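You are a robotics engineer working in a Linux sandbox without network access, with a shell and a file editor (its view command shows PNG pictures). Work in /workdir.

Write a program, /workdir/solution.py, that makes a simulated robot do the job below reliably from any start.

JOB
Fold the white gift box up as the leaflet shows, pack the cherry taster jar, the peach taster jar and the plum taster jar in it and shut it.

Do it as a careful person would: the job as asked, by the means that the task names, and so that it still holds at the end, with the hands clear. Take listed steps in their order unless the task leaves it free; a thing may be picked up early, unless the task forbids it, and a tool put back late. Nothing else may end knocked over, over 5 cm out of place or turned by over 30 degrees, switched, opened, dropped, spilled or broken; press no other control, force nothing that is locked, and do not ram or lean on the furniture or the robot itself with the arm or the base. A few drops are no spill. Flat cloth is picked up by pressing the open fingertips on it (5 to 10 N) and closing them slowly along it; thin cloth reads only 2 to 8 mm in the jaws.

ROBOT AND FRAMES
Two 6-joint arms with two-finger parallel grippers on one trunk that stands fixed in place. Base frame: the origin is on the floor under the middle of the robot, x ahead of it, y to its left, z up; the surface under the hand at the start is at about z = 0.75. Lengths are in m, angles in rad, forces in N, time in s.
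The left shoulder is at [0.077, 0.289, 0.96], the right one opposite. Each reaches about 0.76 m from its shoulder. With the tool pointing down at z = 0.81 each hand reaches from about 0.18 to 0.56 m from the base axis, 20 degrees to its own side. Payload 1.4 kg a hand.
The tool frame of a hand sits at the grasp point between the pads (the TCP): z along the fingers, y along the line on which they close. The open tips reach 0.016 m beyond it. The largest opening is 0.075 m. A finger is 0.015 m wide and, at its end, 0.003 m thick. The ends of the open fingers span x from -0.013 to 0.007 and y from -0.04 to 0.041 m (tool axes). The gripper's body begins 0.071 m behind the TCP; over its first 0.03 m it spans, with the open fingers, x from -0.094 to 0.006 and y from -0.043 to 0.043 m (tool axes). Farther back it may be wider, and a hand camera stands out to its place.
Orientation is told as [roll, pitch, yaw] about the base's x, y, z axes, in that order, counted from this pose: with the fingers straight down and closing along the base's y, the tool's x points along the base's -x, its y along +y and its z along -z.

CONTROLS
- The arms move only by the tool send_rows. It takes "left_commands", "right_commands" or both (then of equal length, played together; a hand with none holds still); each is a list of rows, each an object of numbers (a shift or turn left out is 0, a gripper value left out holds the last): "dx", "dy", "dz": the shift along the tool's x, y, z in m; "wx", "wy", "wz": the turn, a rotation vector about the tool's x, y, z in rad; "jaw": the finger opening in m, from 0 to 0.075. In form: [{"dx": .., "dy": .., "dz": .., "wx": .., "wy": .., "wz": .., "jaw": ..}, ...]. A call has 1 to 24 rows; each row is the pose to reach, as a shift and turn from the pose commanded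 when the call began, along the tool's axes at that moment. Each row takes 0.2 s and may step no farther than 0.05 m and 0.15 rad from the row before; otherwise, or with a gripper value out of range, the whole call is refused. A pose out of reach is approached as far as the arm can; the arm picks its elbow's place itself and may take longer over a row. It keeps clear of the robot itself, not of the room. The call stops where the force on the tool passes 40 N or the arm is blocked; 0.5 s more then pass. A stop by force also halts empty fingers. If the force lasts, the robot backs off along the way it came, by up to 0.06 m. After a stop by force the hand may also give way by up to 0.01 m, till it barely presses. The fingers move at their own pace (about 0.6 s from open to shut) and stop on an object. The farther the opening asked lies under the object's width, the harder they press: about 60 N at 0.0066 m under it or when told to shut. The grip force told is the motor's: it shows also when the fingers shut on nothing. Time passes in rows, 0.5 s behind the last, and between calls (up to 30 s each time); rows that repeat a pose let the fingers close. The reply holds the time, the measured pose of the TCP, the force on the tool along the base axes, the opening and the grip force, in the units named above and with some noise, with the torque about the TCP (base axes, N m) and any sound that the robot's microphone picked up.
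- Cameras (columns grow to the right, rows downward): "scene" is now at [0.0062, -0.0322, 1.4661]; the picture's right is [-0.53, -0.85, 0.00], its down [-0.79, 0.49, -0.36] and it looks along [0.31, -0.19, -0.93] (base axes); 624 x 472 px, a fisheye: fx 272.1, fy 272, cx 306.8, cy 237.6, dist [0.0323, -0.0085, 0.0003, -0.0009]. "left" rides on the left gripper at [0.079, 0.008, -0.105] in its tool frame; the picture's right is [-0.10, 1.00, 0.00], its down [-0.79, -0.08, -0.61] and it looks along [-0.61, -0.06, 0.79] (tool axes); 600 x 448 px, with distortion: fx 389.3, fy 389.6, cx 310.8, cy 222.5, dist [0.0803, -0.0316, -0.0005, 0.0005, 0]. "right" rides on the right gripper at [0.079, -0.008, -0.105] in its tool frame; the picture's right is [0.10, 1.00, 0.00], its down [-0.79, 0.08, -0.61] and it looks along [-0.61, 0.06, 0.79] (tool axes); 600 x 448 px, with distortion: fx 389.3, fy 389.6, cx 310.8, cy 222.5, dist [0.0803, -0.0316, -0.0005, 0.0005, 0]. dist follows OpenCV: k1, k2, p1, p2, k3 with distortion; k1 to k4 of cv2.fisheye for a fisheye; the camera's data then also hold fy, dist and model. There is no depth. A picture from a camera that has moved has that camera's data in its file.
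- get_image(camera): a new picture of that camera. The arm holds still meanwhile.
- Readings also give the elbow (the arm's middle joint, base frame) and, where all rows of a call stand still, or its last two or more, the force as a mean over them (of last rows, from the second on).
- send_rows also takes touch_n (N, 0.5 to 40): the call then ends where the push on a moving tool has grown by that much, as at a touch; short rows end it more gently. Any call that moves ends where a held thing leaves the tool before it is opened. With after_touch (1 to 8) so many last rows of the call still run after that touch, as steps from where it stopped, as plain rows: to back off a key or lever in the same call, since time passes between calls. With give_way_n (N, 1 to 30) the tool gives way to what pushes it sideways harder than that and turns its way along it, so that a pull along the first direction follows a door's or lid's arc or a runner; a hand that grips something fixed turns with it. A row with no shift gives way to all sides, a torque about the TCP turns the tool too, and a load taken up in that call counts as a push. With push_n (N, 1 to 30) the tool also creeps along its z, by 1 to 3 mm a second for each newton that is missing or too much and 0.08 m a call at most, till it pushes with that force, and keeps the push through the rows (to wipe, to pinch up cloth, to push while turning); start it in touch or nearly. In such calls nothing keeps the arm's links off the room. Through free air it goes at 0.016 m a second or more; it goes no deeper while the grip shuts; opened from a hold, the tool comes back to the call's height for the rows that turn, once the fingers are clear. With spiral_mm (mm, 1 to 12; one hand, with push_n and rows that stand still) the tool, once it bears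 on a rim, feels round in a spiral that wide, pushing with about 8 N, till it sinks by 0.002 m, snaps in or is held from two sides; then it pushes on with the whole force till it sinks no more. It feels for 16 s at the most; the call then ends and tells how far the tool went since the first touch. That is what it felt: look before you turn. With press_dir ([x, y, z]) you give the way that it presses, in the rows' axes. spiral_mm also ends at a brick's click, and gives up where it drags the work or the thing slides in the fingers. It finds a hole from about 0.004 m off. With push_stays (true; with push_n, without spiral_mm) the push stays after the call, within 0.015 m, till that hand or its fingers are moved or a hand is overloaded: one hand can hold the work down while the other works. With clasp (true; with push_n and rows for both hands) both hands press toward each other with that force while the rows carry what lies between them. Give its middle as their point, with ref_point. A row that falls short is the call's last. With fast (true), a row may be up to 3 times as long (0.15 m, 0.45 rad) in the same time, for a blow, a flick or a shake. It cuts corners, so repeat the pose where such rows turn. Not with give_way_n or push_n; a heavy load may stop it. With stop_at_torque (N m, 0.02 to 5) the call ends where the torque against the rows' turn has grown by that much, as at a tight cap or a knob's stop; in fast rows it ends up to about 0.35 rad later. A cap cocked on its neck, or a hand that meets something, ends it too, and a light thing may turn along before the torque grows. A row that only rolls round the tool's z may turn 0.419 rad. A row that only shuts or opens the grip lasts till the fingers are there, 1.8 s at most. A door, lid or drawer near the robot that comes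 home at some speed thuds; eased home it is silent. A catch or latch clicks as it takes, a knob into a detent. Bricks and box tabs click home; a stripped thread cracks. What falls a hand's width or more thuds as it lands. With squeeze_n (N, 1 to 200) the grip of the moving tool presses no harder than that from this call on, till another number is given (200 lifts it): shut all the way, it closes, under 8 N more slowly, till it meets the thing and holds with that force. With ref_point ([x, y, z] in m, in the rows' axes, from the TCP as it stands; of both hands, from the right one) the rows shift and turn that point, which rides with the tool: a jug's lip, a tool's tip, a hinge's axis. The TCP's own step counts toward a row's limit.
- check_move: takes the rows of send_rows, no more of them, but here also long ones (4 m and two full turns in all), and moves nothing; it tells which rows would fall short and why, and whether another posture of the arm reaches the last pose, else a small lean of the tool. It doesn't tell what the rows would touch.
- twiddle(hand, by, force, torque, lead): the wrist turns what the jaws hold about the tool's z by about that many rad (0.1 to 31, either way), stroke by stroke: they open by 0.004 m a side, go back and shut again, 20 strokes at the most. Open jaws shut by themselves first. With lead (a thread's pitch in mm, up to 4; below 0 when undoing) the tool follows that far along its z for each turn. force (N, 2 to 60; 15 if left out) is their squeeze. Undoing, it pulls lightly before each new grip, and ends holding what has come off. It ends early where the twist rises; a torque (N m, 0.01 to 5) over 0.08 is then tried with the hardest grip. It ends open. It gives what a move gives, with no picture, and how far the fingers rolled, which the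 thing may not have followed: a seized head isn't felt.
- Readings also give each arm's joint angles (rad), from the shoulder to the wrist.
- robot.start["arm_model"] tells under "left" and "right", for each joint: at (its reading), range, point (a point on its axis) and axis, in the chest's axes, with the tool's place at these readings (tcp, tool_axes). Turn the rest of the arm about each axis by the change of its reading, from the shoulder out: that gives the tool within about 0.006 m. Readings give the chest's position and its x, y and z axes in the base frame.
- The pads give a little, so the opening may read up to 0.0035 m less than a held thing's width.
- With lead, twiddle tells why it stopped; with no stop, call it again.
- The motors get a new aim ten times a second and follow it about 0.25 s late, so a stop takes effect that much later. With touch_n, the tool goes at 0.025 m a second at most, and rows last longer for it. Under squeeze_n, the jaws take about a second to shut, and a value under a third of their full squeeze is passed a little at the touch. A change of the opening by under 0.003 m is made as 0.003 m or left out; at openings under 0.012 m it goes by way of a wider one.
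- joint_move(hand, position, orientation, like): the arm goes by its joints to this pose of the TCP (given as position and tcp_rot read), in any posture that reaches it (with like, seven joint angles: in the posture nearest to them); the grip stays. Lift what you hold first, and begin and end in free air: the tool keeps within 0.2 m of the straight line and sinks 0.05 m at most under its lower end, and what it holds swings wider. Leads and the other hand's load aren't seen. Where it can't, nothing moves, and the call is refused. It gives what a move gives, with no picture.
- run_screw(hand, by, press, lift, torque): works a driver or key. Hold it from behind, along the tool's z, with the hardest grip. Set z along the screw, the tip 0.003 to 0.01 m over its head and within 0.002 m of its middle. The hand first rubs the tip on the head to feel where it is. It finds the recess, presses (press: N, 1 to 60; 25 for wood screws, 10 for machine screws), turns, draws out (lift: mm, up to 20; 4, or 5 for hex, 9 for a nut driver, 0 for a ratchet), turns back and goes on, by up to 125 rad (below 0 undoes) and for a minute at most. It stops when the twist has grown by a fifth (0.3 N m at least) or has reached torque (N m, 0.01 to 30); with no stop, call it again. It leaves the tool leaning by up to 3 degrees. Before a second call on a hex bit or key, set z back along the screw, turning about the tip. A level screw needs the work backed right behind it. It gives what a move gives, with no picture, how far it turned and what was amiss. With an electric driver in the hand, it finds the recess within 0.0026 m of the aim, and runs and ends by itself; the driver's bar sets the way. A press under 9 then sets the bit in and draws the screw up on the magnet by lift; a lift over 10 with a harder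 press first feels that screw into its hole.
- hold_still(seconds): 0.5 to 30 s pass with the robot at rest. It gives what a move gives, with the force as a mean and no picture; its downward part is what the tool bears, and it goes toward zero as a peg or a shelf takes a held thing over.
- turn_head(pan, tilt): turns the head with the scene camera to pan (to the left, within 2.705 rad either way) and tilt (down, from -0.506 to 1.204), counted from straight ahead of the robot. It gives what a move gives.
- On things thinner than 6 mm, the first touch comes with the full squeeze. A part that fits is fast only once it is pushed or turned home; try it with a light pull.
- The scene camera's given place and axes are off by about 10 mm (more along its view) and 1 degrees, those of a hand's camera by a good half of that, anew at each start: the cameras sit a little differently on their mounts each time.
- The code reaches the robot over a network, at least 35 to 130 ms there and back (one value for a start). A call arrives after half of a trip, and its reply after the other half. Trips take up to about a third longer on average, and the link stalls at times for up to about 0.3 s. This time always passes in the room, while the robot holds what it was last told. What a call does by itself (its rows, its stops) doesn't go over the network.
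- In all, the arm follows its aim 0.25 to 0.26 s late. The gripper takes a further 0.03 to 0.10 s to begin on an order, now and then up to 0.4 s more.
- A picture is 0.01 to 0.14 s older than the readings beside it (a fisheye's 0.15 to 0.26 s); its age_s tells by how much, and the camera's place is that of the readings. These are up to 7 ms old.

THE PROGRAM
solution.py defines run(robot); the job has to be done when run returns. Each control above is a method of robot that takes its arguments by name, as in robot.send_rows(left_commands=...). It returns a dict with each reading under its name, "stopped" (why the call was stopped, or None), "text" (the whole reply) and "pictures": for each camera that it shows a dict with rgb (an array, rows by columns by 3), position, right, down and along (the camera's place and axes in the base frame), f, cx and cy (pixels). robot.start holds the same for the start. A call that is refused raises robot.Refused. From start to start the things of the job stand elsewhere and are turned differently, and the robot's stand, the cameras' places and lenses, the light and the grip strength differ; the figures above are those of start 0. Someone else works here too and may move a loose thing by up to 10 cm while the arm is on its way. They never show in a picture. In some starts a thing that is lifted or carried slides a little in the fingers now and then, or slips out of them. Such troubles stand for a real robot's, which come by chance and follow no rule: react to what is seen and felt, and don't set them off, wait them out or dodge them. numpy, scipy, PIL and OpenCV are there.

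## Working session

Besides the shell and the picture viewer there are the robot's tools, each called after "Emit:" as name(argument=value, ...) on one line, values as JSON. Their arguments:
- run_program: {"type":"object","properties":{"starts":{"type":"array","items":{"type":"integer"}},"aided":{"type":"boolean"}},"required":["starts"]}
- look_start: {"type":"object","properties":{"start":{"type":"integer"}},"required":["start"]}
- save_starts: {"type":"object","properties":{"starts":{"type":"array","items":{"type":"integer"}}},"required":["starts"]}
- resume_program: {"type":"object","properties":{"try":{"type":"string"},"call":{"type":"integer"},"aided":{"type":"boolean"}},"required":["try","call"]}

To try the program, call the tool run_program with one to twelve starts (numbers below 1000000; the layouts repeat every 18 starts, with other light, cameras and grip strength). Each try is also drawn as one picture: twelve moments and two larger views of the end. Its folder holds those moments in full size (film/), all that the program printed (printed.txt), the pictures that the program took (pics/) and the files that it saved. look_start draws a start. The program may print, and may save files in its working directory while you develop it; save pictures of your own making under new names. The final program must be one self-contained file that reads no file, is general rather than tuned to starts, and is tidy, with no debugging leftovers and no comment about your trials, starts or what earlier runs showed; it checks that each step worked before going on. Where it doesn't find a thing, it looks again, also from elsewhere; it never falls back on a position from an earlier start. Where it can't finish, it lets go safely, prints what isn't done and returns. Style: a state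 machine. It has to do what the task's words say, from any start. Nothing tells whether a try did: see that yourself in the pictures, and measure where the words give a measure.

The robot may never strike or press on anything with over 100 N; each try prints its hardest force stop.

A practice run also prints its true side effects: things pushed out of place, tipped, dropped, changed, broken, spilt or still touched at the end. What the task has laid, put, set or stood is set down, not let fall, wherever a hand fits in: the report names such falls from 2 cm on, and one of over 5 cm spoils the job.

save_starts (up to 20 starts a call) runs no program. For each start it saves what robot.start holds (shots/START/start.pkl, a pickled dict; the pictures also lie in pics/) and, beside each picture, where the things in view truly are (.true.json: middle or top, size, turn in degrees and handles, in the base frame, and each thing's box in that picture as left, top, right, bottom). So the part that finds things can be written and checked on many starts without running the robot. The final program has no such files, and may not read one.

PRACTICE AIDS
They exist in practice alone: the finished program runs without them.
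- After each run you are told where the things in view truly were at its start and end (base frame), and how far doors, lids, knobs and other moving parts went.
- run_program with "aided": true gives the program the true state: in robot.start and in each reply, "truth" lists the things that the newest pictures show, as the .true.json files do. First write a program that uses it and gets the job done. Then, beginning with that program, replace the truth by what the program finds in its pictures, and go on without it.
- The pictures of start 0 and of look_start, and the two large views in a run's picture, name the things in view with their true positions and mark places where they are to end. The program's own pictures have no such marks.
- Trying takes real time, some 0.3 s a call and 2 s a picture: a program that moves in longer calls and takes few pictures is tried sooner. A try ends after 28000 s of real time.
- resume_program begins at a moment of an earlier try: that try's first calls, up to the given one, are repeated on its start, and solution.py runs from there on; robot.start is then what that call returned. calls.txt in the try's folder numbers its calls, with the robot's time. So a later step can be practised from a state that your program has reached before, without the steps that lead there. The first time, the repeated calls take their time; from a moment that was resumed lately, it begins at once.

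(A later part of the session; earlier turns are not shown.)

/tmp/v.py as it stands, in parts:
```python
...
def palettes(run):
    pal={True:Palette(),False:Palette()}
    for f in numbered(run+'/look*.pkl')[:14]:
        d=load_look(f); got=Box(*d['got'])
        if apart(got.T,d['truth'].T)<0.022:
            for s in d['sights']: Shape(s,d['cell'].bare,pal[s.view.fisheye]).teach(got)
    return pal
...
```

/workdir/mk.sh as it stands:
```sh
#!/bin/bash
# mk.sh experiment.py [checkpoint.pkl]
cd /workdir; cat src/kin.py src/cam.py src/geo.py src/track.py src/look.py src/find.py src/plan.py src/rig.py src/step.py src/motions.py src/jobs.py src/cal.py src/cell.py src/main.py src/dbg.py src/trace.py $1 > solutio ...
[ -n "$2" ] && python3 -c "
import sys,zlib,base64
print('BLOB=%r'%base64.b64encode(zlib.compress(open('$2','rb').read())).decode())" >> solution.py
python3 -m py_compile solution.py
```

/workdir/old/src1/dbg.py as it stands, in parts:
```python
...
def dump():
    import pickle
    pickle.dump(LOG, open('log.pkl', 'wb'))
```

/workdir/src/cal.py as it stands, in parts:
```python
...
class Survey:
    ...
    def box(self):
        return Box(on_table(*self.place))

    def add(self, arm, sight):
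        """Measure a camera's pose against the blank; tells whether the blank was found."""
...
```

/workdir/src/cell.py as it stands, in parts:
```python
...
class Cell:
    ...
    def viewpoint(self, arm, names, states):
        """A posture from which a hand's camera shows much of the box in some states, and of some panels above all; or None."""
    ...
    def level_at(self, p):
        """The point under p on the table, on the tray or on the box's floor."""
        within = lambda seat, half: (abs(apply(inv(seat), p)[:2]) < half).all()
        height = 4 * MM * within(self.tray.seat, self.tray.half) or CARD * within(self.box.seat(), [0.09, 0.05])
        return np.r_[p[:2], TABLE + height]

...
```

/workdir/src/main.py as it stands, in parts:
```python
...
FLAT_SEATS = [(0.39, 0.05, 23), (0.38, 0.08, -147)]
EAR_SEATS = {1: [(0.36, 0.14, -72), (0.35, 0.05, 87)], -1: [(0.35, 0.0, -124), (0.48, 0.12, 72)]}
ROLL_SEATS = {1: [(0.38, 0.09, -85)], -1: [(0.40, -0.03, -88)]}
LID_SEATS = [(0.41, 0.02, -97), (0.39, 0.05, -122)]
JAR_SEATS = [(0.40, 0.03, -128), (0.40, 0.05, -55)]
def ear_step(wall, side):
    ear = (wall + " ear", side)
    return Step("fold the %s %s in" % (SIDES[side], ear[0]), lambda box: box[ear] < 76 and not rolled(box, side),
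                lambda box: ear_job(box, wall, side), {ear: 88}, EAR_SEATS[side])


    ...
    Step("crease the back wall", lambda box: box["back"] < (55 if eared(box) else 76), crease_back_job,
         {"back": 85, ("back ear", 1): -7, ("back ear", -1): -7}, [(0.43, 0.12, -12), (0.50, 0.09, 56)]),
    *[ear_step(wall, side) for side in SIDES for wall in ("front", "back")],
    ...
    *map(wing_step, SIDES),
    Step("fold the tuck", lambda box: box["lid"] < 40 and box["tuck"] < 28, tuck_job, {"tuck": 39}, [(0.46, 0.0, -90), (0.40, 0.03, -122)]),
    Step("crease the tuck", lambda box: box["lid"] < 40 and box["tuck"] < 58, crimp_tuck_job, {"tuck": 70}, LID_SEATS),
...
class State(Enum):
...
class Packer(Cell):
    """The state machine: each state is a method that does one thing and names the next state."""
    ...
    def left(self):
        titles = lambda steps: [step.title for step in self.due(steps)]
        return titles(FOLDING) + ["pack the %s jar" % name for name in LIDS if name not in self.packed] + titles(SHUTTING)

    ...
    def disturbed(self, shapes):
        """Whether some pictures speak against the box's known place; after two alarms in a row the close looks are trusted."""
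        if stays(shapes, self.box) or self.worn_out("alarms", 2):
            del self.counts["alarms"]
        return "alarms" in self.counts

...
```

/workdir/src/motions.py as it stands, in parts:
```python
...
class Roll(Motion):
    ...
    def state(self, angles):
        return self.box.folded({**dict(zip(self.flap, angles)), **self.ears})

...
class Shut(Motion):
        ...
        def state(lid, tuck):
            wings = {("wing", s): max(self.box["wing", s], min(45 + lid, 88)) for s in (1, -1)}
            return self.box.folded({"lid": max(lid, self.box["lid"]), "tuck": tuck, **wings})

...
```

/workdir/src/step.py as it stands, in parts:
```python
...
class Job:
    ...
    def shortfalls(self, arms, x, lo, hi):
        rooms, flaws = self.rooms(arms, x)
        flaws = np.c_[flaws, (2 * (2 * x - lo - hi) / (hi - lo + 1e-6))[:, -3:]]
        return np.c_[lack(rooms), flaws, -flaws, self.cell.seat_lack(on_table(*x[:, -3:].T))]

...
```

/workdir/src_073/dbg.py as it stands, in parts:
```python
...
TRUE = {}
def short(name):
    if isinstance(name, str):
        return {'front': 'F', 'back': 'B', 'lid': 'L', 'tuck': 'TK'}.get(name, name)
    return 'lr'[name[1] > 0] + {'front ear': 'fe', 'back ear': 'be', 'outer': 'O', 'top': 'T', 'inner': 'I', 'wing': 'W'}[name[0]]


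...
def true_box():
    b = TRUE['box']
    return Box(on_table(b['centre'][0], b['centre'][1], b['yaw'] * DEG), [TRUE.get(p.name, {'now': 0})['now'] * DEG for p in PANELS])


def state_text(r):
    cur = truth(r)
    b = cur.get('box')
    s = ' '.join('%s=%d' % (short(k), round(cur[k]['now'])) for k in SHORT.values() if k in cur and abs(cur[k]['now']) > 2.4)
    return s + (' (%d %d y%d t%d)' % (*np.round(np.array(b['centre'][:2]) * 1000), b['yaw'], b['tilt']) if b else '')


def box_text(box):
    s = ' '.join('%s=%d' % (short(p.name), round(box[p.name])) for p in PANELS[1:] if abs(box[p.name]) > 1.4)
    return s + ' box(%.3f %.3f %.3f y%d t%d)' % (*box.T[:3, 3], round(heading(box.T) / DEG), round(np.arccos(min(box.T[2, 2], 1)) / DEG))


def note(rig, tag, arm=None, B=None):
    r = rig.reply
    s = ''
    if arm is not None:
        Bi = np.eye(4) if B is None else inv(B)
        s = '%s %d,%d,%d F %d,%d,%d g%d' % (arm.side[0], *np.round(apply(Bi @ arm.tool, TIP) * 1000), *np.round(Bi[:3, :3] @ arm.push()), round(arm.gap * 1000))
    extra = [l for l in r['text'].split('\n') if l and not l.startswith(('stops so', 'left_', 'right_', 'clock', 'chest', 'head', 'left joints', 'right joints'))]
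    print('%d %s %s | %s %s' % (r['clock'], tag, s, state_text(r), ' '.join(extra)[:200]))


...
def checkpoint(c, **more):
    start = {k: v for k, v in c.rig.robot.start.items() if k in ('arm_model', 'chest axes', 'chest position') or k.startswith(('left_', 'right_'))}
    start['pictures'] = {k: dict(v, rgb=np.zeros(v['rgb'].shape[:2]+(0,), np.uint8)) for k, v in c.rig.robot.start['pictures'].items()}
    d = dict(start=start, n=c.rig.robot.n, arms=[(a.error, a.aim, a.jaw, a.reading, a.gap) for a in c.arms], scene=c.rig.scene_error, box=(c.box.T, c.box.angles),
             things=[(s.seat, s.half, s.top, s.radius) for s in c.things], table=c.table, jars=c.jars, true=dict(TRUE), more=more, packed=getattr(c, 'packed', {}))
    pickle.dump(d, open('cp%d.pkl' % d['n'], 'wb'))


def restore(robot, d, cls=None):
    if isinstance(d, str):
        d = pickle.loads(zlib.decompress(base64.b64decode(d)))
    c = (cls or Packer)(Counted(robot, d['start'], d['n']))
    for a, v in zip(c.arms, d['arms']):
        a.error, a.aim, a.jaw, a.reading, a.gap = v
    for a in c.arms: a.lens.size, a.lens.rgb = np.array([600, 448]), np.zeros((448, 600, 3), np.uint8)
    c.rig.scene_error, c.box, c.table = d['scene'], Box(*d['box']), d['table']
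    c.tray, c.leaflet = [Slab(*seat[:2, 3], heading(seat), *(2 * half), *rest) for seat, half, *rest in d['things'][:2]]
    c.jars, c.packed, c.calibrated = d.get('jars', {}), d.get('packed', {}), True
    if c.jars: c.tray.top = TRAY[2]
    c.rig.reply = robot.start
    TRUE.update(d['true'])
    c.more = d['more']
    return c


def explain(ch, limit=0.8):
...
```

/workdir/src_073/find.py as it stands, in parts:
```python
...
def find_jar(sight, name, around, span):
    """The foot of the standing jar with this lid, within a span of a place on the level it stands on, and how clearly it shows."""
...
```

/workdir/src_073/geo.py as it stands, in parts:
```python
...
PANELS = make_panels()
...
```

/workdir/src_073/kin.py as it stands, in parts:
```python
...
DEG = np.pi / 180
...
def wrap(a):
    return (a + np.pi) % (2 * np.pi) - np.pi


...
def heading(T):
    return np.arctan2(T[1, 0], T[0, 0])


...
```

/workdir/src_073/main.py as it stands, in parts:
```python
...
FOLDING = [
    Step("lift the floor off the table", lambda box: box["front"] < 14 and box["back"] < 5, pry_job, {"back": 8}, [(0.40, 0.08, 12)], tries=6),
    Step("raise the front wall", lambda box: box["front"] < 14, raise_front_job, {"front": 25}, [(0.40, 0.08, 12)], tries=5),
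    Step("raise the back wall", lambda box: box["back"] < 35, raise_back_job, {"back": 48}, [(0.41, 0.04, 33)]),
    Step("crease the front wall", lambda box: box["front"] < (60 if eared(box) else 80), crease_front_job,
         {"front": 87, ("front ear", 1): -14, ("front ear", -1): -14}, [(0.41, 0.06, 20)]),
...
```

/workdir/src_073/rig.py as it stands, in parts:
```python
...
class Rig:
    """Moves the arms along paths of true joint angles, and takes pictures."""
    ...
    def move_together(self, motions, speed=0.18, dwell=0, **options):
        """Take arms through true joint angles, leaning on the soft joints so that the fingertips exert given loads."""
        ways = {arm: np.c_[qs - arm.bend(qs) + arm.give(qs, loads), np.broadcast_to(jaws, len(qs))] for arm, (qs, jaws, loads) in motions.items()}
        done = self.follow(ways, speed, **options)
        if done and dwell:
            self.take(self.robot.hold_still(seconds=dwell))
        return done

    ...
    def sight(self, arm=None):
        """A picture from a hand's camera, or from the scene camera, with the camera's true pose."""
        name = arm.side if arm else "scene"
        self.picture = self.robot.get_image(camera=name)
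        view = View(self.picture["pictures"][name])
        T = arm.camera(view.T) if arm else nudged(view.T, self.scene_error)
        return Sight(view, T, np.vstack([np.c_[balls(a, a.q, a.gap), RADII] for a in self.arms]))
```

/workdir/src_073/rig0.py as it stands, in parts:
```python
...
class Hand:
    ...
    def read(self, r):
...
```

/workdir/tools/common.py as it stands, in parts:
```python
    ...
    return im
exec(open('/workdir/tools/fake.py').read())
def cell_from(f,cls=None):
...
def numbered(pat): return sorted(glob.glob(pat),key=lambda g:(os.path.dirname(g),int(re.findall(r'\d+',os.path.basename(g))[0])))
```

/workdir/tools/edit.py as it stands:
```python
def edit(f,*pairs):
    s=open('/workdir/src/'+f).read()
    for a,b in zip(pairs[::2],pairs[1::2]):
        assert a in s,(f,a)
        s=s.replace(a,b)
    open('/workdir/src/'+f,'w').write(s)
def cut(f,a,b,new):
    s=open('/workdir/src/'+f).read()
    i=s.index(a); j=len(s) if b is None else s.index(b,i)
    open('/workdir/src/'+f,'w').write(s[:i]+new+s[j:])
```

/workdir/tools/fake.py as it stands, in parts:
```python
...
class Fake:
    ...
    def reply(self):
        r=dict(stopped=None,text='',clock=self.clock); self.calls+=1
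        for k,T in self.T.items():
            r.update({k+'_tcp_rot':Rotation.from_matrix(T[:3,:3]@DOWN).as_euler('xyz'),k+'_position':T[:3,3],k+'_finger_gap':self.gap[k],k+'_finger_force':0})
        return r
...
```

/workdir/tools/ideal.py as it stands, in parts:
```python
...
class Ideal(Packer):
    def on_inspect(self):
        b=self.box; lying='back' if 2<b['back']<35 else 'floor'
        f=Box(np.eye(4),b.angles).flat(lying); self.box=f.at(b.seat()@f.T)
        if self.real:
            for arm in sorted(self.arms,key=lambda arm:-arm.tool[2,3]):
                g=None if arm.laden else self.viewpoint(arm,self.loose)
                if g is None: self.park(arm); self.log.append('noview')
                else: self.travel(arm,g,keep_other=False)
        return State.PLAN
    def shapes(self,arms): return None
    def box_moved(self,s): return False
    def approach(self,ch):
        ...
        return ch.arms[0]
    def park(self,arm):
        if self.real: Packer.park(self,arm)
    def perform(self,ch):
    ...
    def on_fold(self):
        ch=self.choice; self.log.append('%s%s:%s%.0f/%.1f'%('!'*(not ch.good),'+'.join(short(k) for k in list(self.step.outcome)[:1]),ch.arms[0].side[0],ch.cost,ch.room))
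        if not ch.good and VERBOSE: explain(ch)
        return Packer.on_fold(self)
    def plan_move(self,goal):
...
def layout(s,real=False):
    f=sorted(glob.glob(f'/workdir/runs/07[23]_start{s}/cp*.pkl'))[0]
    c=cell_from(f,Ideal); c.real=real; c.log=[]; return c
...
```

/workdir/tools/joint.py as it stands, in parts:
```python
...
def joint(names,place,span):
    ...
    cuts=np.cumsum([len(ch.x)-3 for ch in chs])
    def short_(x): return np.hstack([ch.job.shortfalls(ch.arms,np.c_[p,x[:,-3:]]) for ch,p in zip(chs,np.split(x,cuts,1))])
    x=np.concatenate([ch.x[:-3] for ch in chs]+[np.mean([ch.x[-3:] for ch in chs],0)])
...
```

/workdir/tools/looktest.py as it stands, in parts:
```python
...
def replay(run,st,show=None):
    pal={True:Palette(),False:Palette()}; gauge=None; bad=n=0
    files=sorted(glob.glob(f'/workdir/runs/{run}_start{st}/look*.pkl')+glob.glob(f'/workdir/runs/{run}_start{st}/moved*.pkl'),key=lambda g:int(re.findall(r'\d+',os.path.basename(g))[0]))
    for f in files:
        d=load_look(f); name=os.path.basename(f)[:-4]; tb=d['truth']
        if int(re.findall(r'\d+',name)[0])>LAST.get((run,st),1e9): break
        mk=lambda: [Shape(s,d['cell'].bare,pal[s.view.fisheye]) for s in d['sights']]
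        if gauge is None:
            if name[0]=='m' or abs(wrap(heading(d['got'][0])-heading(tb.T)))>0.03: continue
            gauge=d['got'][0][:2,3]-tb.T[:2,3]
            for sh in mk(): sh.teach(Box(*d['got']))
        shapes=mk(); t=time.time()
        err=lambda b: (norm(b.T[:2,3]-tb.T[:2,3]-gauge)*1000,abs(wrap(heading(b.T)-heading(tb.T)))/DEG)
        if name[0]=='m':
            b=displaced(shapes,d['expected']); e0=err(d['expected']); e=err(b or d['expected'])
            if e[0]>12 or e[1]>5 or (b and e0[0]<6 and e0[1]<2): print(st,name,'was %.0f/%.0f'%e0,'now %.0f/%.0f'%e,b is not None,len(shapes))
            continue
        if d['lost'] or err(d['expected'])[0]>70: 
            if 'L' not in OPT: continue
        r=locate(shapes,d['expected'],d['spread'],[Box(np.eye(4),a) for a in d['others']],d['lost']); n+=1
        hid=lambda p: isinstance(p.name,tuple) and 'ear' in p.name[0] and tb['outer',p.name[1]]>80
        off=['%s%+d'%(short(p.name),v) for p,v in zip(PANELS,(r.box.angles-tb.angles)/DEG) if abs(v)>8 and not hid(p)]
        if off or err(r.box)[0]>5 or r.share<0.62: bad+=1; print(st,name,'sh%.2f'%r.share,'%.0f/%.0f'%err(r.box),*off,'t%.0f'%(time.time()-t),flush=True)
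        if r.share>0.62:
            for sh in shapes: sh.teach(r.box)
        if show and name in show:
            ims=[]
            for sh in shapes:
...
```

```bash
cd /workdir && cat > src/trace.py <<'E'


import traceback
CPU = time.process_time
_locate, _stays, ME, _print = locate, stays, [], print


def print(*a, **k):
    with open('log.txt', 'a') as f:
        _print(*a, file=f)


def locate(shapes, expected, spread, others=(), anywhere=False):
    t, c = CPU(), ME[0]
    r = _locate(shapes, expected, spread, others, anywhere)
    c.keep('look', shapes, expected=(expected.T, expected.angles), spread=spread, others=[b.angles for b in others], lost=anywhere, got=(r.box.T, r.box.angles))
    state_text(c.rig.reply)
    s = ''
    if 'box' in TRUE:
        tb = true_box(); d = (r.box.angles - tb.angles) / DEG
        s = 'ERR %.0f %.0f y%.1f ' % (*(r.box.T[:2, 3] - tb.T[:2, 3]) * 1000, wrap(heading(r.box.T) - heading(tb.T)) / DEG) + ' '.join('%s%+d' % (short(p.name), v) for p, v in zip(PANELS, d) if abs(v) > 4)
    c.say('look%d sh%.2f' % (len(shapes), r.share), box_text(r.box), s, 'cpu %.0f' % (CPU() - t))
    return r


def stays(shapes, box):
    r, c = _stays(shapes, box), ME[0]
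    if not r:
        c.say('ALARM', box_text(box).split('box')[1], '| true', state_text(c.rig.reply))
        c.keep('moved', shapes, expected=(box.T, box.angles))
    return r


class Traced(Packer):
    LIMIT = 2900
    STOP = None
    crashes = 0

    def __init__(self, robot):
        Packer.__init__(self, robot)
        ME[:] = [self]
        rig = self.rig
        def take(reply):
            Rig.take(rig, reply)
            extra = [l for l in reply['text'].split('\n') if l and not l.startswith(('stops so', 'left_', 'right_', 'clock', 'chest', 'head', 'left joints', 'right joints'))]
            if extra or reply['stopped']:
                self.say('TEXT n%d' % rig.robot.n, ' '.join(extra)[:420], *(['F', reply['left_ft_force'], reply['right_ft_force']] if reply['stopped'] else []))
            return reply
        rig.take = take

    def clock(self):
        return self.rig.reply['clock']

    def say(self, *a):
        print('%d' % self.clock(), *a)

    def run(self, state=State.SURVEY):
        Packer.run(self, state)
        self.say('END', self.left(), state_text(self.rig.reply), 'cpu %d' % CPU())
        _print('END %d' % self.clock(), self.left()[:2], 'troubles', self.counts['troubles'], 'crashes', self.crashes)

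    def advance(self, state):
        if self.clock() > self.LIMIT or self.crashes > 2 or (self.STOP and self.STOP(self)):
            return State.END
        if state is State.PLAN:
            checkpoint(self, clicked=[s.title for s in self.clicked])
        self.say('--', state.name, 'n%d' % self.rig.robot.n, (self.step.title if state is State.FOLD else self.wanted if 'JAR' in state.name else ''))
        try:
            return Packer.advance(self, state)
        except Exception:
            print(traceback.format_exc()); self.crashes += 1
            return State.RECOVER

    def on_calibrate(self):
        r = Packer.on_calibrate(self)
        self.say('cal', box_text(self.box), '|', state_text(self.rig.reply))
        return r

    def on_plan(self):
        t = CPU()
        r = Packer.on_plan(self)
        if r is not State.FINISH:
            ch = self.choice
            self.say('plan %s: %s cost %.0f room %.2f cpu %d' % (self.wanted or self.step.title, ch.arms[0].side[0], ch.cost, ch.room, CPU() - t),
                     '-> (%.2f %.2f %d)' % (*ch.seat[:2, 3], heading(ch.seat) / DEG) if r is State.RESEAT else '')
        return r

    def keep(self, tag, shapes, **more):
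        sights = [(dict(s.sight.view.__dict__, rgb=cv2.imencode('.jpg', s.sight.view.rgb, [1, 97])[1]), s.sight.T, zlib.compress((s.sight.hidden > 0).tobytes())) for s in shapes]
        cams = [next(getattr(k, 'side', 'scene') for k, p in self.palettes.items() if p is s.palette) for s in shapes]
        pickle.dump(dict(sights=sights, cams=cams, true=dict(TRUE), table=self.table, **more), open('%s%d.pkl' % (tag, self.rig.robot.n), 'wb'))

    def perform(self, choice):
        self.say('do', '+'.join(type(m).__name__ for m in choice.job.motions), choice.arms[0].side[0], ' '.join('%.2f' % v if abs(v) < 10 else '%d' % v for v in choice.x))
        rig, seat = self.rig, self.box.seat()
        def noted(motions, **pace):
            r = Rig.move_together(rig, motions, **pace)
            if len(motions) > 1 or 'rest' in pace:
                note(rig, '   .', list(motions)[-1], seat)
            return r
        rig.move_together = noted
        try:
            Packer.perform(self, choice)
        finally:
            del rig.move_together

    def see_jar(self, sight, around, span, least=0.45):
        score, foot = find_jar(sight, self.wanted, self.level_at(around), span)
        r = Packer.see_jar(self, sight, around, span, least)
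        true = [t['centre'] for n, t in TRUE.items() if isinstance(n, str) and self.wanted in n and 'centre' in t]
        self.say('jar %s %.2f' % (self.wanted, score), (self.jars[self.wanted] if r else foot).round(3), 'true', true)
        return r
E
python3 - <<'E'
exec(open('/workdir/tools/edit.py').read())
edit('dbg.py','''    extra = [l for l in r['text'].split('\\n') if l and not l.startswith(('stops so', 'left_', 'right_', 'clock', 'chest', 'head', 'left joints', 'right joints'))]
    print('%d %s %s | %s %s' % (r['clock'], tag, s, state_text(r), ' '.join(extra)[:200]))''','''    print('%d %s %s | %s' % (r['clock'], tag, s, state_text(r)))''',
"packed=getattr(c, 'packed', {}))","packed=getattr(c, 'packed', {}),\n             palettes=[zlib.compress(p.counts.tobytes()) for p in c.palettes.values()])",
"    c.more = d['more']\n","""    c.more = d['more']
    c.clicked = {s for s in FOLDING if s.title in c.more.get('clicked', ()) or ('clicked' not in c.more and s.latches and not s.due(c.box))}
    for p, v in zip(c.palettes.values(), d.get('palettes', ())): p.counts = np.frombuffer(zlib.decompress(v), np.float32).reshape(p.counts.shape).copy()
""")
s=open('/workdir/tools/ideal.py').read()
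s=s.replace("self.viewpoint(arm,self.loose)","self.viewpoint(arm,self.loose,[self.box])").replace("def box_moved(self,s)","def disturbed(self,s)")
s=s.replace("def park(self,arm):\n        if self.real: Packer.park(self,arm)","def park(self,*arms):\n        if self.real: Packer.park(self,*arms)")
s=s.replace("        return Packer.on_fold(self)","        r=Packer.on_fold(self)\n        if self.step.latches: self.clicked.add(self.step)\n        return r")
s=s.replace("07[23]_start{s}","0[7-9][0-9]_start{s}").replace("f=sorted(glob.glob(f'/workdir/runs/0[7-9][0-9]_start{s}/cp*.pkl'))[0]","f=[g for g in numbered(f'/workdir/runs/0[7-9][0-9]_start{s}/cp*.pkl') if '/07'+'0' not in g and '/071' not in g][0]")
open('/workdir/tools/ideal.py','w').write(s)
s=open('/workdir/tools/fake.py').read()
s=s.replace("k+'_finger_force':0}","k+'_finger_force':0,k+'_joint angles':[0]*7}")+"    def joint_move(self,hand,**k): return self.reply()\n"
open('/workdir/tools/fake.py','w').write(s)
s=open('/workdir/tools/joint.py').read()
s=s.replace("ch.job.shortfalls(ch.arms,np.c_[p,x[:,-3:]])","ch.job.shortfalls(ch.arms,np.c_[p,x[:,-3:]],-99*np.ones(len(ch.x)),99*np.ones(len(ch.x)))")
open('/workdir/tools/joint.py','w').write(s)
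s=open('/workdir/tools/looktest.py').read()
s=s.replace("+glob.glob(f'/workdir/runs/{run}_start{st}/moved*.pkl')","").replace("r=locate(shapes,d['expected'],d['spread'],","sp=np.where(d['spread']>20*DEG,55*DEG,d['spread']); r=locate(shapes,d['expected'],sp,")
open('/workdir/tools/looktest.py','w').write(s)
E
export OMP_NUM_THREADS=1; timeout 560 python3 tools/looktest.py 073 3,11,2
```

```text
3 look222 sh0.20 71/25 F+15 B-11 t4
== 3 1 of 13
11 look139 sh0.80 2/0 F+13 t0
11 look287 sh0.81 1/0 rbe-8 t2
11 look524 sh0.71 0/1 B-12 L+19 rT+35 rI-30 t12
11 look537 sh0.78 1/0 B-10 L+18 rT+9 t1
11 look571 sh0.66 2/0 B-11 L+19 TK-8 rT+9 lT+13 lI-30 t13
11 look597 sh0.69 2/0 B-9 L+14 rW+13 rT+9 lT+8 lI-30 t5
11 look649 sh0.69 1/0 rT+9 lI-21 t6
11 look669 sh0.76 1/0 rT+9 lI-21 t2
11 look684 sh0.68 2/1 rT+9 lI-21 t5
11 look703 sh0.59 2/0 rT+9 lI-21 t6
11 look708 sh0.66 0/1 rT+9 lI-21 t6
11 look727 sh0.75 2/1 lI-27 t2
11 look745 sh0.77 1/0 lI-21 t1
11 look754 sh0.73 1/0 lI-21 t1
== 11 14 of 38
2 look213 sh0.81 1/0 rbe-12 t2
2 look425 sh0.88 1/0 rT+10 t5
2 look440 sh0.78 2/0 L+8 t1
== 2 3 of 30
```

```bash
cd /workdir && export OMP_NUM_THREADS=1; REAL=1 timeout 570 python3 tools/ideal.py 2 2>&1 | tail -20; tail -n +88 /tmp/joint.txt | awk '$1<45 || /:all|:-120/'
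```

```text
The box is folded, packed and shut.
== 2 218s moves 11 sim 930: >(0.41,0.09,-7)~ >(0.39,0.03,28) B:l0/1.6 F:l3/0.8 B:r1/1.5 F:l0/1.3 >(0.50,0.08,57) B:r0/1.5 >(0.43,0.10,-1)~ >(0.36,0.07,92) rfe:r11/1.2 rbe:r21/0.7 lfe:l10/1.0 lbe:l10/0.8 rO:l0/1.8 >(0.38,0.01,-141)~ lO:l2/0.5 >(0.39,0.09,-84) rO:l7/0.7 >(0.40,-0.04,-85) lO:r8/0.7 >(0.40,0.02,-127) jar:r5/0.7 jar:r4/0.8 jar:r4/0.8 >(0.41,0.01,-91) rW:l2/1.2 lW:r3/1.0 TK:l5/0.6 TK:l2/1.5 >(0.38,0.02,-79) rW:l13/0.9 lW:r10/0.8 L:l1/1.6
lfe,lbe:0.1,0.16:all
   42 (0.32 0.10 -117) lfe:r0.9 lbe:r0.1
   21 (0.35 0.10 -106) lfe:r0.8 lbe:r0.7
   23 (0.39 0.10  -90) lfe:r0.8 lbe:r0.7
   28 (0.49 0.10   57) lfe:l0.7 lbe:l0.7
   26 (0.38 0.10   87) lfe:l0.4 lbe:l0.6
   34 (0.36 0.16  -99) lfe:r0.8 lbe:r0.7
   42 (0.38 0.16  -92) lfe:r0.6 lbe:r0.6
   44 (0.50 0.16   32) lfe:l1.1 lbe:l0.1
tr,tl:0.1,0.16:all
    0 (0.42 0.10 -129) tr:l1.4 tl:l1.4
    0 (0.35 0.10 -106) tr:l1.6 tl:l1.6
    0 (0.40 0.10  -70) tr:r1.6 tl:l1.8
    0 (0.42 0.10  -59) tr:r1.6 tl:l1.6
    0 (0.32 0.10   77) tr:l1.6 tl:r1.2
    1 (0.32 0.10   87) tr:l1.8 tl:r0.8
    0 (0.41 0.16 -126) tr:l1.6 tl:l1.6
    0 (0.39 0.16 -112) tr:l1.6 tl:l1.6
    0 (0.36 0.16  -71) tr:r1.6 tl:l1.6
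    0 (0.42 0.16  -57) tr:r1.6 tl:l1.6
    0 (0.32 0.16   61) tr:l1.6 tl:l1.6
rr:0.06,0.12,0.18:all
    7 (0.37 0.06  -75) rr:l0.8
    7 (0.36 0.12  -67) rr:l0.8
    7 (0.35 0.12  -62) rr:l0.8
    8 (0.36 0.18  -67) rr:l0.8
   14 (0.38 0.18  -53) rr:l0.5
rl:0.0,0.06,0.12,0.18:all
   17 (0.40 0.00  -77) rl:r0.5
   28 (0.39 0.06  -84) rl:r0.2
   14 (0.37 0.12   56) rl:l0.6
   14 (0.36 0.18   58) rl:l0.7
rw,lw,tk,ct,cr,cl,sh:0,0.05,0.1:-120,-90,-60
```

```bash
cd /workdir && sleep 100; tail -n 8 /tmp/joint.txt; pgrep -f joint.py; python3 - <<'E'
exec(open('/workdir/tools/edit.py').read())
edit('main.py','EAR_SEATS = {1: [(0.36, 0.14, -72), (0.35, 0.05, 87)], -1: [(0.35, 0.0, -124), (0.48, 0.12, 72)]}','EAR_SEATS = [(0.385, 0.11, -88)]','EAR_SEATS[side]','EAR_SEATS',
'{1: [(0.38, 0.09, -85)], -1: [(0.40, -0.03, -88)]}','{1: [(0.37, 0.09, -74)], -1: [(0.40, -0.02, -86)]}','[(0.43, 0.12, -12), (0.50, 0.09, 56)]','[(0.45, 0.11, -14), (0.49, 0.06, -155)]')
E
cat exp/e46.py; ./mk.sh exp/e46.py
```

```text
  122 (0.40 0.00 -105) rw:l0.8 lw:r0.6 tk:r-0.1 ct:r1.5 cr:l-0.3 cl:r0.7 sh:r1.5
   40 (0.39 0.00  -79) rw:l1.1 lw:r0.8 tk:r0.8 ct:r1.5 cr:l0.7 cl:r0.9 sh:l1.6
   56 (0.41 0.00  -77) rw:l0.7 lw:r0.9 tk:l0.3 ct:l1.5 cr:l0.5 cl:r0.7 sh:l1.5
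  105 (0.39 0.05 -102) rw:l0.8 lw:r0.4 tk:r-0.3 ct:l1.6 cr:l0.1 cl:r0.3 sh:l1.9
   87 (0.41 0.05  -85) rw:l1.2 lw:r0.8 tk:r0.7 ct:l1.4 cr:l0.3 cl:r-0.3 sh:l1.0
   76 (0.42 0.05  -74) rw:l0.6 lw:r1.0 tk:l0.1 ct:l1.5 cr:l0.7 cl:r0.1 sh:l1.6
  146 (0.37 0.10 -102) rw:l0.7 lw:r0.2 tk:r-0.8 ct:l1.6 cr:l0.7 cl:r0.2 sh:l2.3
   93 (0.39 0.10  -86) rw:l1.1 lw:r1.0 tk:r0.4 ct:l1.4 cr:l0.7 cl:r-0.5 sh:l1.3
def run(robot):
    Traced(Counted(robot)).run()
```

```bash
cd /workdir && python3 - <<'E'
exec(open('/workdir/tools/edit.py').read())
edit('main.py','LID_SEATS = [(0.41, 0.02, -97), (0.39, 0.05, -122)]','LID_SEATS = [(0.395, 0.0, -86), (0.39, 0.05, -122)]','[(0.46, 0.0, -90), (0.40, 0.03, -122)]','LID_SEATS')
E
./mk.sh exp/e46.py
```

```text
(no output)
```

Emit:
run_program(starts=[3,4,8,12], aided=true)

```text
start 3: the program ran to its end; ended at 1633 s after 713 calls; force stops 0; side effects: none; picture: runs/074_start3/film.png
truly, at the start (base frame, m): white gift box middle [0.393, 0.142, 0.751], turned -56.0 degrees; cherry taster jar middle [0.543, -0.19, 0.773], turned 86.0 degrees; white gift box inside top [0.396, 0.145, 0.753], turned -56.0 degrees; peach taster jar middle [0.463, -0.185, 0.773], turned 86.0 degrees; plum taster jar middle [0.383, -0.18, 0.773], turned 86.0 degrees; white gift box front wall middle [0.325, 0.097, 0.751], turned to 0.0 degrees (shut 90.0, open 0.0); white gift box left front ear middle [0.263, 0.19, 0.751], turned to -0.0 degrees (shut 90.0, open 0.0); white gift box left outer wall middle [0.324, 0.245, 0.751], turned to -0.0 degrees (shut 90.0, open 0.0); white gift box left wall top middle [0.305, 0.273, 0.751], turned to -0.0 degrees (shut 90.0, open 0.0); white gift box left inner wall middle [0.286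, 0.3, 0.751], turned to -0.0 degrees (shut 90.0, open 0.0); white gift box right front ear middle [0.389, 0.004, 0.751], turned to -0.0 degrees (shut 90.0, open 0.0); white gift box back wall middle [0.461, 0.188, 0.751], turned to -0.0 degrees (shut 90.0, open 0.0); white gift box left back ear middle [0.397, 0.281, 0.751], turned to 0.0 degrees (shut 90.0, open 0.0); white gift box right outer wall middle [0.462, 0.04, 0.751], turned to -0.0 degrees (shut 90.0, open 0.0); white gift box right wall top middle [0.481, 0.012, 0.751], turned to -0.0 degrees (shut 90.0, open 0.0); white gift box right back ear middle [0.523, 0.094, 0.751], turned to 0.0 degrees (shut 90.0, open 0.0)
truly, at the end (base frame, m): white gift box middle [0.377, 0.013, 0.751], turned -75.0 degrees; white gift box left wall top middle [0.355, 0.101, 0.812], turned to 94.0 degrees (shut 90.0, open 0.0); white gift box left outer wall middle [0.354, 0.104, 0.782], turned to 89.6 degrees (shut 90.0, open 0.0); taster jar tray middle [0.463, -0.185, 0.755], turned 86.0 degrees; white gift box left front ear middle [0.326, 0.093, 0.781], turned to 89.4 degrees (shut 90.0, open 0.0); white gift box left inner wall middle [0.355, 0.097, 0.782], turned to 85.3 degrees (shut 90.0, open 0.0); white gift box left lid wing middle [0.358, 0.091, 0.788], turned to 95.7 degrees (shut 90.0, open 0.0); white gift box right wall top middle [0.4, -0.074, 0.813], turned to 83.4 degrees (shut 90.0, open 0.0); white gift box right outer wall middle [0.401, -0.077, 0.782], turned to 89.6 degrees (shut 90.0, open 0.0); white gift box right inner wall middle [0.399, -0.07, 0.784], turned to 95.9 degrees (shut 90.0, open 0.0)
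truly, parts that move: white gift box front wall turns from 90 (shut) to 0 (open) degrees: 0 at the start, -0.1 to 160.1 on the way, 89.2 at the end; white gift box left front ear turns from 90 (shut) to 0 (open) degrees: -0 at the start, -75.2 to 172 on the way, 89.4 at the end; white gift box left outer wall turns from 90 (shut) to 0 (open) degrees: -0 at the start, -0 to 90.1 on the way, 89.6 at the end; white gift box left wall top turns from 90 (shut) to 0 (open) degrees: -0 at the start, -0 to 98.4 on the way, 94 at the end; white gift box left inner wall turns from 90 (shut) to 0 (open) degrees: -0 at the start, -0 to 111.3 on the way, 85.3 at the end; white gift box right front ear turns from 90 (shut) to 0 (open) degrees: -0 at the start, -75.2 to 172 on the way, 89.4 at the end; white gift box back wall turns from 90 (shut) to 0 (open) degrees: -0 at the start, -0 to 146.2 on the way, 91.2 at the end; white gift box left back ear turns from 90 (shut) to 0 (open) degrees: 0 at the start, -23.1 to 164.2 on the way, 89.5 at the end
END 1633 [] troubles 0 crashes 0

start 4: the program ran to its end; ended at 1460 s after 632 calls; force stops 0; side effects: none; picture: runs/074_start4/film.png
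truly, at the start (base frame, m): white gift box middle [0.408, 0.2, 0.751], turned -83.0 degrees; cherry taster jar middle [0.442, -0.189, 0.773], turned 154.0 degrees; white gift box inside top [0.412, 0.201, 0.753], turned -83.0 degrees; peach taster jar middle [0.408, -0.261, 0.773], turned 154.0 degrees; plum taster jar middle [0.373, -0.333, 0.773], turned 154.0 degrees; white gift box right front ear middle [0.342, 0.079, 0.751], turned to -0.0 degrees (shut 90.0, open 0.0); white gift box front wall middle [0.327, 0.19, 0.751], turned to 0.0 degrees (shut 90.0, open 0.0); white gift box right outer wall middle [0.423, 0.077, 0.751], turned to -0.0 degrees (shut 90.0, open 0.0); white gift box right wall top middle [0.427, 0.044, 0.751], turned to -0.0 degrees (shut 90.0, open 0.0); taster jar tray middle [0.408, -0.261, 0.755], turned 154.0 degrees; white gift box right inner wall middle [0.431, 0.011, 0.751], turned to -0.0 degrees (shut 90.0, open 0.0); white gift box left front ear middle [0.314, 0.302, 0.751], turned to -0.0 degrees (shut 90.0, open 0.0); white gift box right back ear middle [0.502, 0.099, 0.751], turned to 0.0 degrees (shut 90.0, open 0.0); white gift box back wall middle [0.49, 0.21, 0.751], turned to -0.0 degrees (shut 90.0, open 0.0); white gift box left outer wall middle [0.393, 0.323, 0.751], turned to -0.0 degrees (shut 90.0, open 0.0); white gift box left wall top middle [0.389, 0.357, 0.751], turned to -0.0 degrees (shut 90.0, open 0.0)
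truly, at the end (base frame, m): white gift box middle [0.402, 0.029, 0.751], turned -127.0 degrees; cherry taster jar middle [0.428, 0.07, 0.772], turned 179.0 degrees; white gift box inside top [0.405, 0.026, 0.753], turned -127.0 degrees; peach taster jar middle [0.389, 0.019, 0.772], turned -42.0 degrees; plum taster jar middle [0.372, -0.353, 0.773], turned 157.0 degrees; taster jar tray middle [0.4, -0.292, 0.755], turned 160.0 degrees; white gift box right lid wing middle [0.379, -0.086, 0.863], turned to -0.0 degrees (shut 90.0, open 0.0); white gift box left front ear middle [0.433, 0.118, 0.78], turned to 89.5 degrees (shut 90.0, open 0.0); white gift box left wall top middle [0.456, 0.1, 0.813], turned to 81.5 degrees (shut 90.0, open 0.0); white gift box right wall top middle [0.347, -0.043, 0.813], turned to 83.5 degrees (shut 90.0, open 0.0); white gift box front wall middle [0.361, 0.06, 0.782], turned to 90.4 degrees (shut 90.0, open 0.0); white gift box left outer wall middle [0.458, 0.103, 0.782], turned to 89.6 degrees (shut 90.0, open 0.0); white gift box left inner wall middle [0.454, 0.097, 0.784], turned to 97.7 degrees (shut 90.0, open 0.0); white gift box right outer wall middle [0.345, -0.046, 0.782], turned to 89.6 degrees (shut 90.0, open 0.0); white gift box left lid wing middle [0.506, 0.08, 0.862], turned to 0.1 degrees (shut 90.0, open 0.0)
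truly, parts that move: white gift box right front ear turns from 90 (shut) to 0 (open) degrees: -0 at the start, -76.6 to 166.8 on the way, 89.4 at the end; white gift box front wall turns from 90 (shut) to 0 (open) degrees: 0 at the start, -0.1 to 160.6 on the way, 90.4 at the end; white gift box right outer wall turns from 90 (shut) to 0 (open) degrees: -0 at the start, -0 to 90 on the way, 89.6 at the end; white gift box right wall top turns from 90 (shut) to 0 (open) degrees: -0 at the start, -0 to 98.2 on the way, 83.5 at the end; white gift box right inner wall turns from 90 (shut) to 0 (open) degrees: -0 at the start, -0 to 108.9 on the way, 95.7 at the end; white gift box left front ear turns from 90 (shut) to 0 (open) degrees: -0 at the start, -76.6 to 172 on the way, 89.5 at the end; white gift box right back ear turns from 90 (shut) to 0 (open) degrees: 0 at the start, -9.4 to 151.3 on the way, 89.5 at the end; white gift box back wall turns from 90 (shut) to 0 (open) degrees: -0 at the start, -0 to 146.2 on the way, 90.3 at the end
END 1459 ['pack the plum jar', 'fold the right wing'] troubles 6 crashes 0

start 8: the program ran to its end; ended at 1871 s after 801 calls; force stops 0; side effects: none; picture: runs/074_start8/film.png
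truly, at the start (base frame, m): white gift box middle [0.363, 0.217, 0.751], turned -66.0 degrees; cherry taster jar middle [0.473, -0.068, 0.773], turned -140.0 degrees; white gift box inside top [0.367, 0.218, 0.753], turned -66.0 degrees; peach taster jar middle [0.524, -0.129, 0.773], turned -140.0 degrees; plum taster jar middle [0.575, -0.191, 0.773], turned -140.0 degrees; white gift box front wall middle [0.288, 0.184, 0.751], turned to 0.0 degrees (shut 90.0, open 0.0); white gift box right front ear middle [0.335, 0.081, 0.751], turned to -0.0 degrees (shut 90.0, open 0.0); white gift box right outer wall middle [0.413, 0.103, 0.751], turned to -0.0 degrees (shut 90.0, open 0.0); white gift box right wall top middle [0.427, 0.072, 0.751], turned to -0.0 degrees (shut 90.0, open 0.0); white gift box left front ear middle [0.244, 0.287, 0.751], turned to -0.0 degrees (shut 90.0, open 0.0); white gift box right inner wall middle [0.44, 0.042, 0.751], turned to -0.0 degrees (shut 90.0, open 0.0); white gift box back wall middle [0.438, 0.25, 0.751], turned to -0.0 degrees (shut 90.0, open 0.0); white gift box right back ear middle [0.482, 0.146, 0.751], turned to 0.0 degrees (shut 90.0, open 0.0); white gift box left outer wall middle [0.313, 0.33, 0.751], turned to -0.0 degrees (shut 90.0, open 0.0); white gift box left wall top middle [0.299, 0.361, 0.751], turned to -0.0 degrees (shut 90.0, open 0.0); white gift box left back ear middle [0.391, 0.352, 0.751], turned to 0.0 degrees (shut 90.0, open 0.0)
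truly, at the end (base frame, m): white gift box left wall top middle [0.328, 0.165, 0.812], turned to 93.2 degrees (shut 90.0, open 0.0); white gift box left outer wall middle [0.328, 0.168, 0.782], turned to 89.6 degrees (shut 90.0, open 0.0); white gift box left front ear middle [0.3, 0.158, 0.781], turned to 89.4 degrees (shut 90.0, open 0.0); white gift box left inner wall middle [0.329, 0.162, 0.782], turned to 86.1 degrees (shut 90.0, open 0.0); white gift box left lid wing middle [0.332, 0.155, 0.788], turned to 97.7 degrees (shut 90.0, open 0.0); gift box leaflet middle [0.565, 0.524, 0.883], turned -36.0 degrees; white gift box lid middle [0.35, 0.078, 0.81], turned to 91.5 degrees (shut 90.0, open 0.0); white gift box front wall middle [0.299, 0.065, 0.782], turned to 89.2 degrees (shut 90.0, open 0.0); white gift box tuck flap middle [0.302, 0.066, 0.781], turned to 88.1 degrees (shut 90.0, open 0.0); white gift box back wall middle [0.399, 0.089, 0.782], turned to 91.2 degrees (shut 90.0, open 0.0)
truly, parts that move: white gift box front wall turns from 90 (shut) to 0 (open) degrees: 0 at the start, 0 to 160.3 on the way, 89.2 at the end; white gift box right front ear turns from 90 (shut) to 0 (open) degrees: -0 at the start, -75.7 to 172 on the way, 89.4 at the end; white gift box right outer wall turns from 90 (shut) to 0 (open) degrees: -0 at the start, -0 to 90.4 on the way, 89.6 at the end; white gift box right wall top turns from 90 (shut) to 0 (open) degrees: -0 at the start, -0 to 98.5 on the way, 83.6 at the end; white gift box left front ear turns from 90 (shut) to 0 (open) degrees: -0 at the start, -75.7 to 169.5 on the way, 89.4 at the end; white gift box right inner wall turns from 90 (shut) to 0 (open) degrees: -0 at the start, -0 to 110.8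 on the way, 95.7 at the end; white gift box back wall turns from 90 (shut) to 0 (open) degrees: -0 at the start, -0 to 146.2 on the way, 91.2 at the end; white gift box right back ear turns from 90 (shut) to 0 (open) degrees: 0 at the start, -9.5 to 159.5 on the way, 89.5 at the end
END 1871 [] troubles 4 crashes 0

start 12: the program ran to its end; ended at 2442 s after 968 calls; force stops 2, the hardest at 40 N; side effects: none; picture: runs/074_start12/film.png
truly, at the start (base frame, m): white gift box middle [0.473, 0.141, 0.751], turned -50.0 degrees; cherry taster jar middle [0.306, -0.165, 0.773], turned -83.0 degrees; white gift box inside top [0.476, 0.144, 0.753], turned -50.0 degrees; peach taster jar middle [0.385, -0.156, 0.773], turned -83.0 degrees; plum taster jar middle [0.465, -0.146, 0.773], turned -83.0 degrees; white gift box left front ear middle [0.339, 0.175, 0.751], turned to -0.0 degrees (shut 90.0, open 0.0); white gift box left outer wall middle [0.393, 0.236, 0.751], turned to -0.0 degrees (shut 90.0, open 0.0); white gift box left wall top middle [0.371, 0.262, 0.751], turned to -0.0 degrees (shut 90.0, open 0.0); white gift box front wall middle [0.411, 0.088, 0.751], turned to 0.0 degrees (shut 90.0, open 0.0); white gift box left inner wall middle [0.349, 0.287, 0.751], turned to -0.0 degrees (shut 90.0, open 0.0); taster jar tray middle [0.385, -0.156, 0.755], turned -83.0 degrees; white gift box left back ear middle [0.462, 0.279, 0.751], turned to 0.0 degrees (shut 90.0, open 0.0); white gift box back wall middle [0.536, 0.195, 0.751], turned to -0.0 degrees (shut 90.0, open 0.0); white gift box right front ear middle [0.485, 0.003, 0.751], turned to -0.0 degrees (shut 90.0, open 0.0); white gift box left lid wing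 middle [0.529, 0.326, 0.751], turned to 0.0 degrees (shut 90.0, open 0.0); white gift box right outer wall middle [0.553, 0.047, 0.751], turned to -0.0 degrees (shut 90.0, open 0.0)
truly, at the end (base frame, m): white gift box middle [0.385, 0.026, 0.751], turned -95.0 degrees; cherry taster jar middle [0.378, 0.088, 0.772], turned -139.0 degrees; white gift box inside top [0.389, 0.026, 0.753], turned -95.0 degrees; peach taster jar middle [0.376, 0.046, 0.772], turned -129.0 degrees; plum taster jar middle [0.373, -0.017, 0.772], turned 2.0 degrees; taster jar tray middle [0.385, -0.156, 0.755], turned -83.0 degrees; white gift box left lid wing middle [0.401, 0.103, 0.847], turned to 100.4 degrees (shut 90.0, open 0.0); white gift box left wall top middle [0.393, 0.116, 0.812], turned to 94.0 degrees (shut 90.0, open 0.0); white gift box left outer wall middle [0.393, 0.119, 0.782], turned to 89.6 degrees (shut 90.0, open 0.0); white gift box left inner wall middle [0.393, 0.112, 0.782], turned to 85.3 degrees (shut 90.0, open 0.0); white gift box right wall top middle [0.378, -0.064, 0.813], turned to 85.6 degrees (shut 90.0, open 0.0); white gift box right lid wing middle [0.387, -0.052, 0.847], turned to 100.0 degrees (shut 90.0, open 0.0); white gift box tuck flap middle [0.365, 0.028, 0.891], turned to 83.8 degrees (shut 90.0, open 0.0); white gift box right outer wall middle [0.378, -0.067, 0.782], turned to 89.6 degrees (shut 90.0, open 0.0); white gift box right inner wall middle [0.378, -0.06, 0.783], turned to 93.7 degrees (shut 90.0, open 0.0); white gift box right back ear middle [0.407, -0.066, 0.781], turned to 89.4 degrees (shut 90.0, open 0.0)
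truly, parts that move: white gift box left front ear turns from 90 (shut) to 0 (open) degrees: -0 at the start, -76.1 to 172 on the way, 89.4 at the end; white gift box left outer wall turns from 90 (shut) to 0 (open) degrees: -0 at the start, -0 to 90.2 on the way, 89.6 at the end; white gift box left wall top turns from 90 (shut) to 0 (open) degrees: -0 at the start, -0 to 98.5 on the way, 94 at the end; white gift box front wall turns from 90 (shut) to 0 (open) degrees: 0 at the start, -0.1 to 160.4 on the way, 90.2 at the end; white gift box left inner wall turns from 90 (shut) to 0 (open) degrees: -0 at the start, -0 to 109 on the way, 85.3 at the end; white gift box left back ear turns from 90 (shut) to 0 (open) degrees: 0 at the start, -22.6 to 159.4 on the way, 89.4 at the end; white gift box back wall turns from 90 (shut) to 0 (open) degrees: -0 at the start, -0 to 146.1 on the way, 90.1 at the end; white gift box right front ear turns from 90 (shut) to 0 (open) degrees: -0 at the start, -76.1 to 170.2 on the way, 89.4 at the end
END 2441 ['shut the lid'] troubles 9 crashes 0
```

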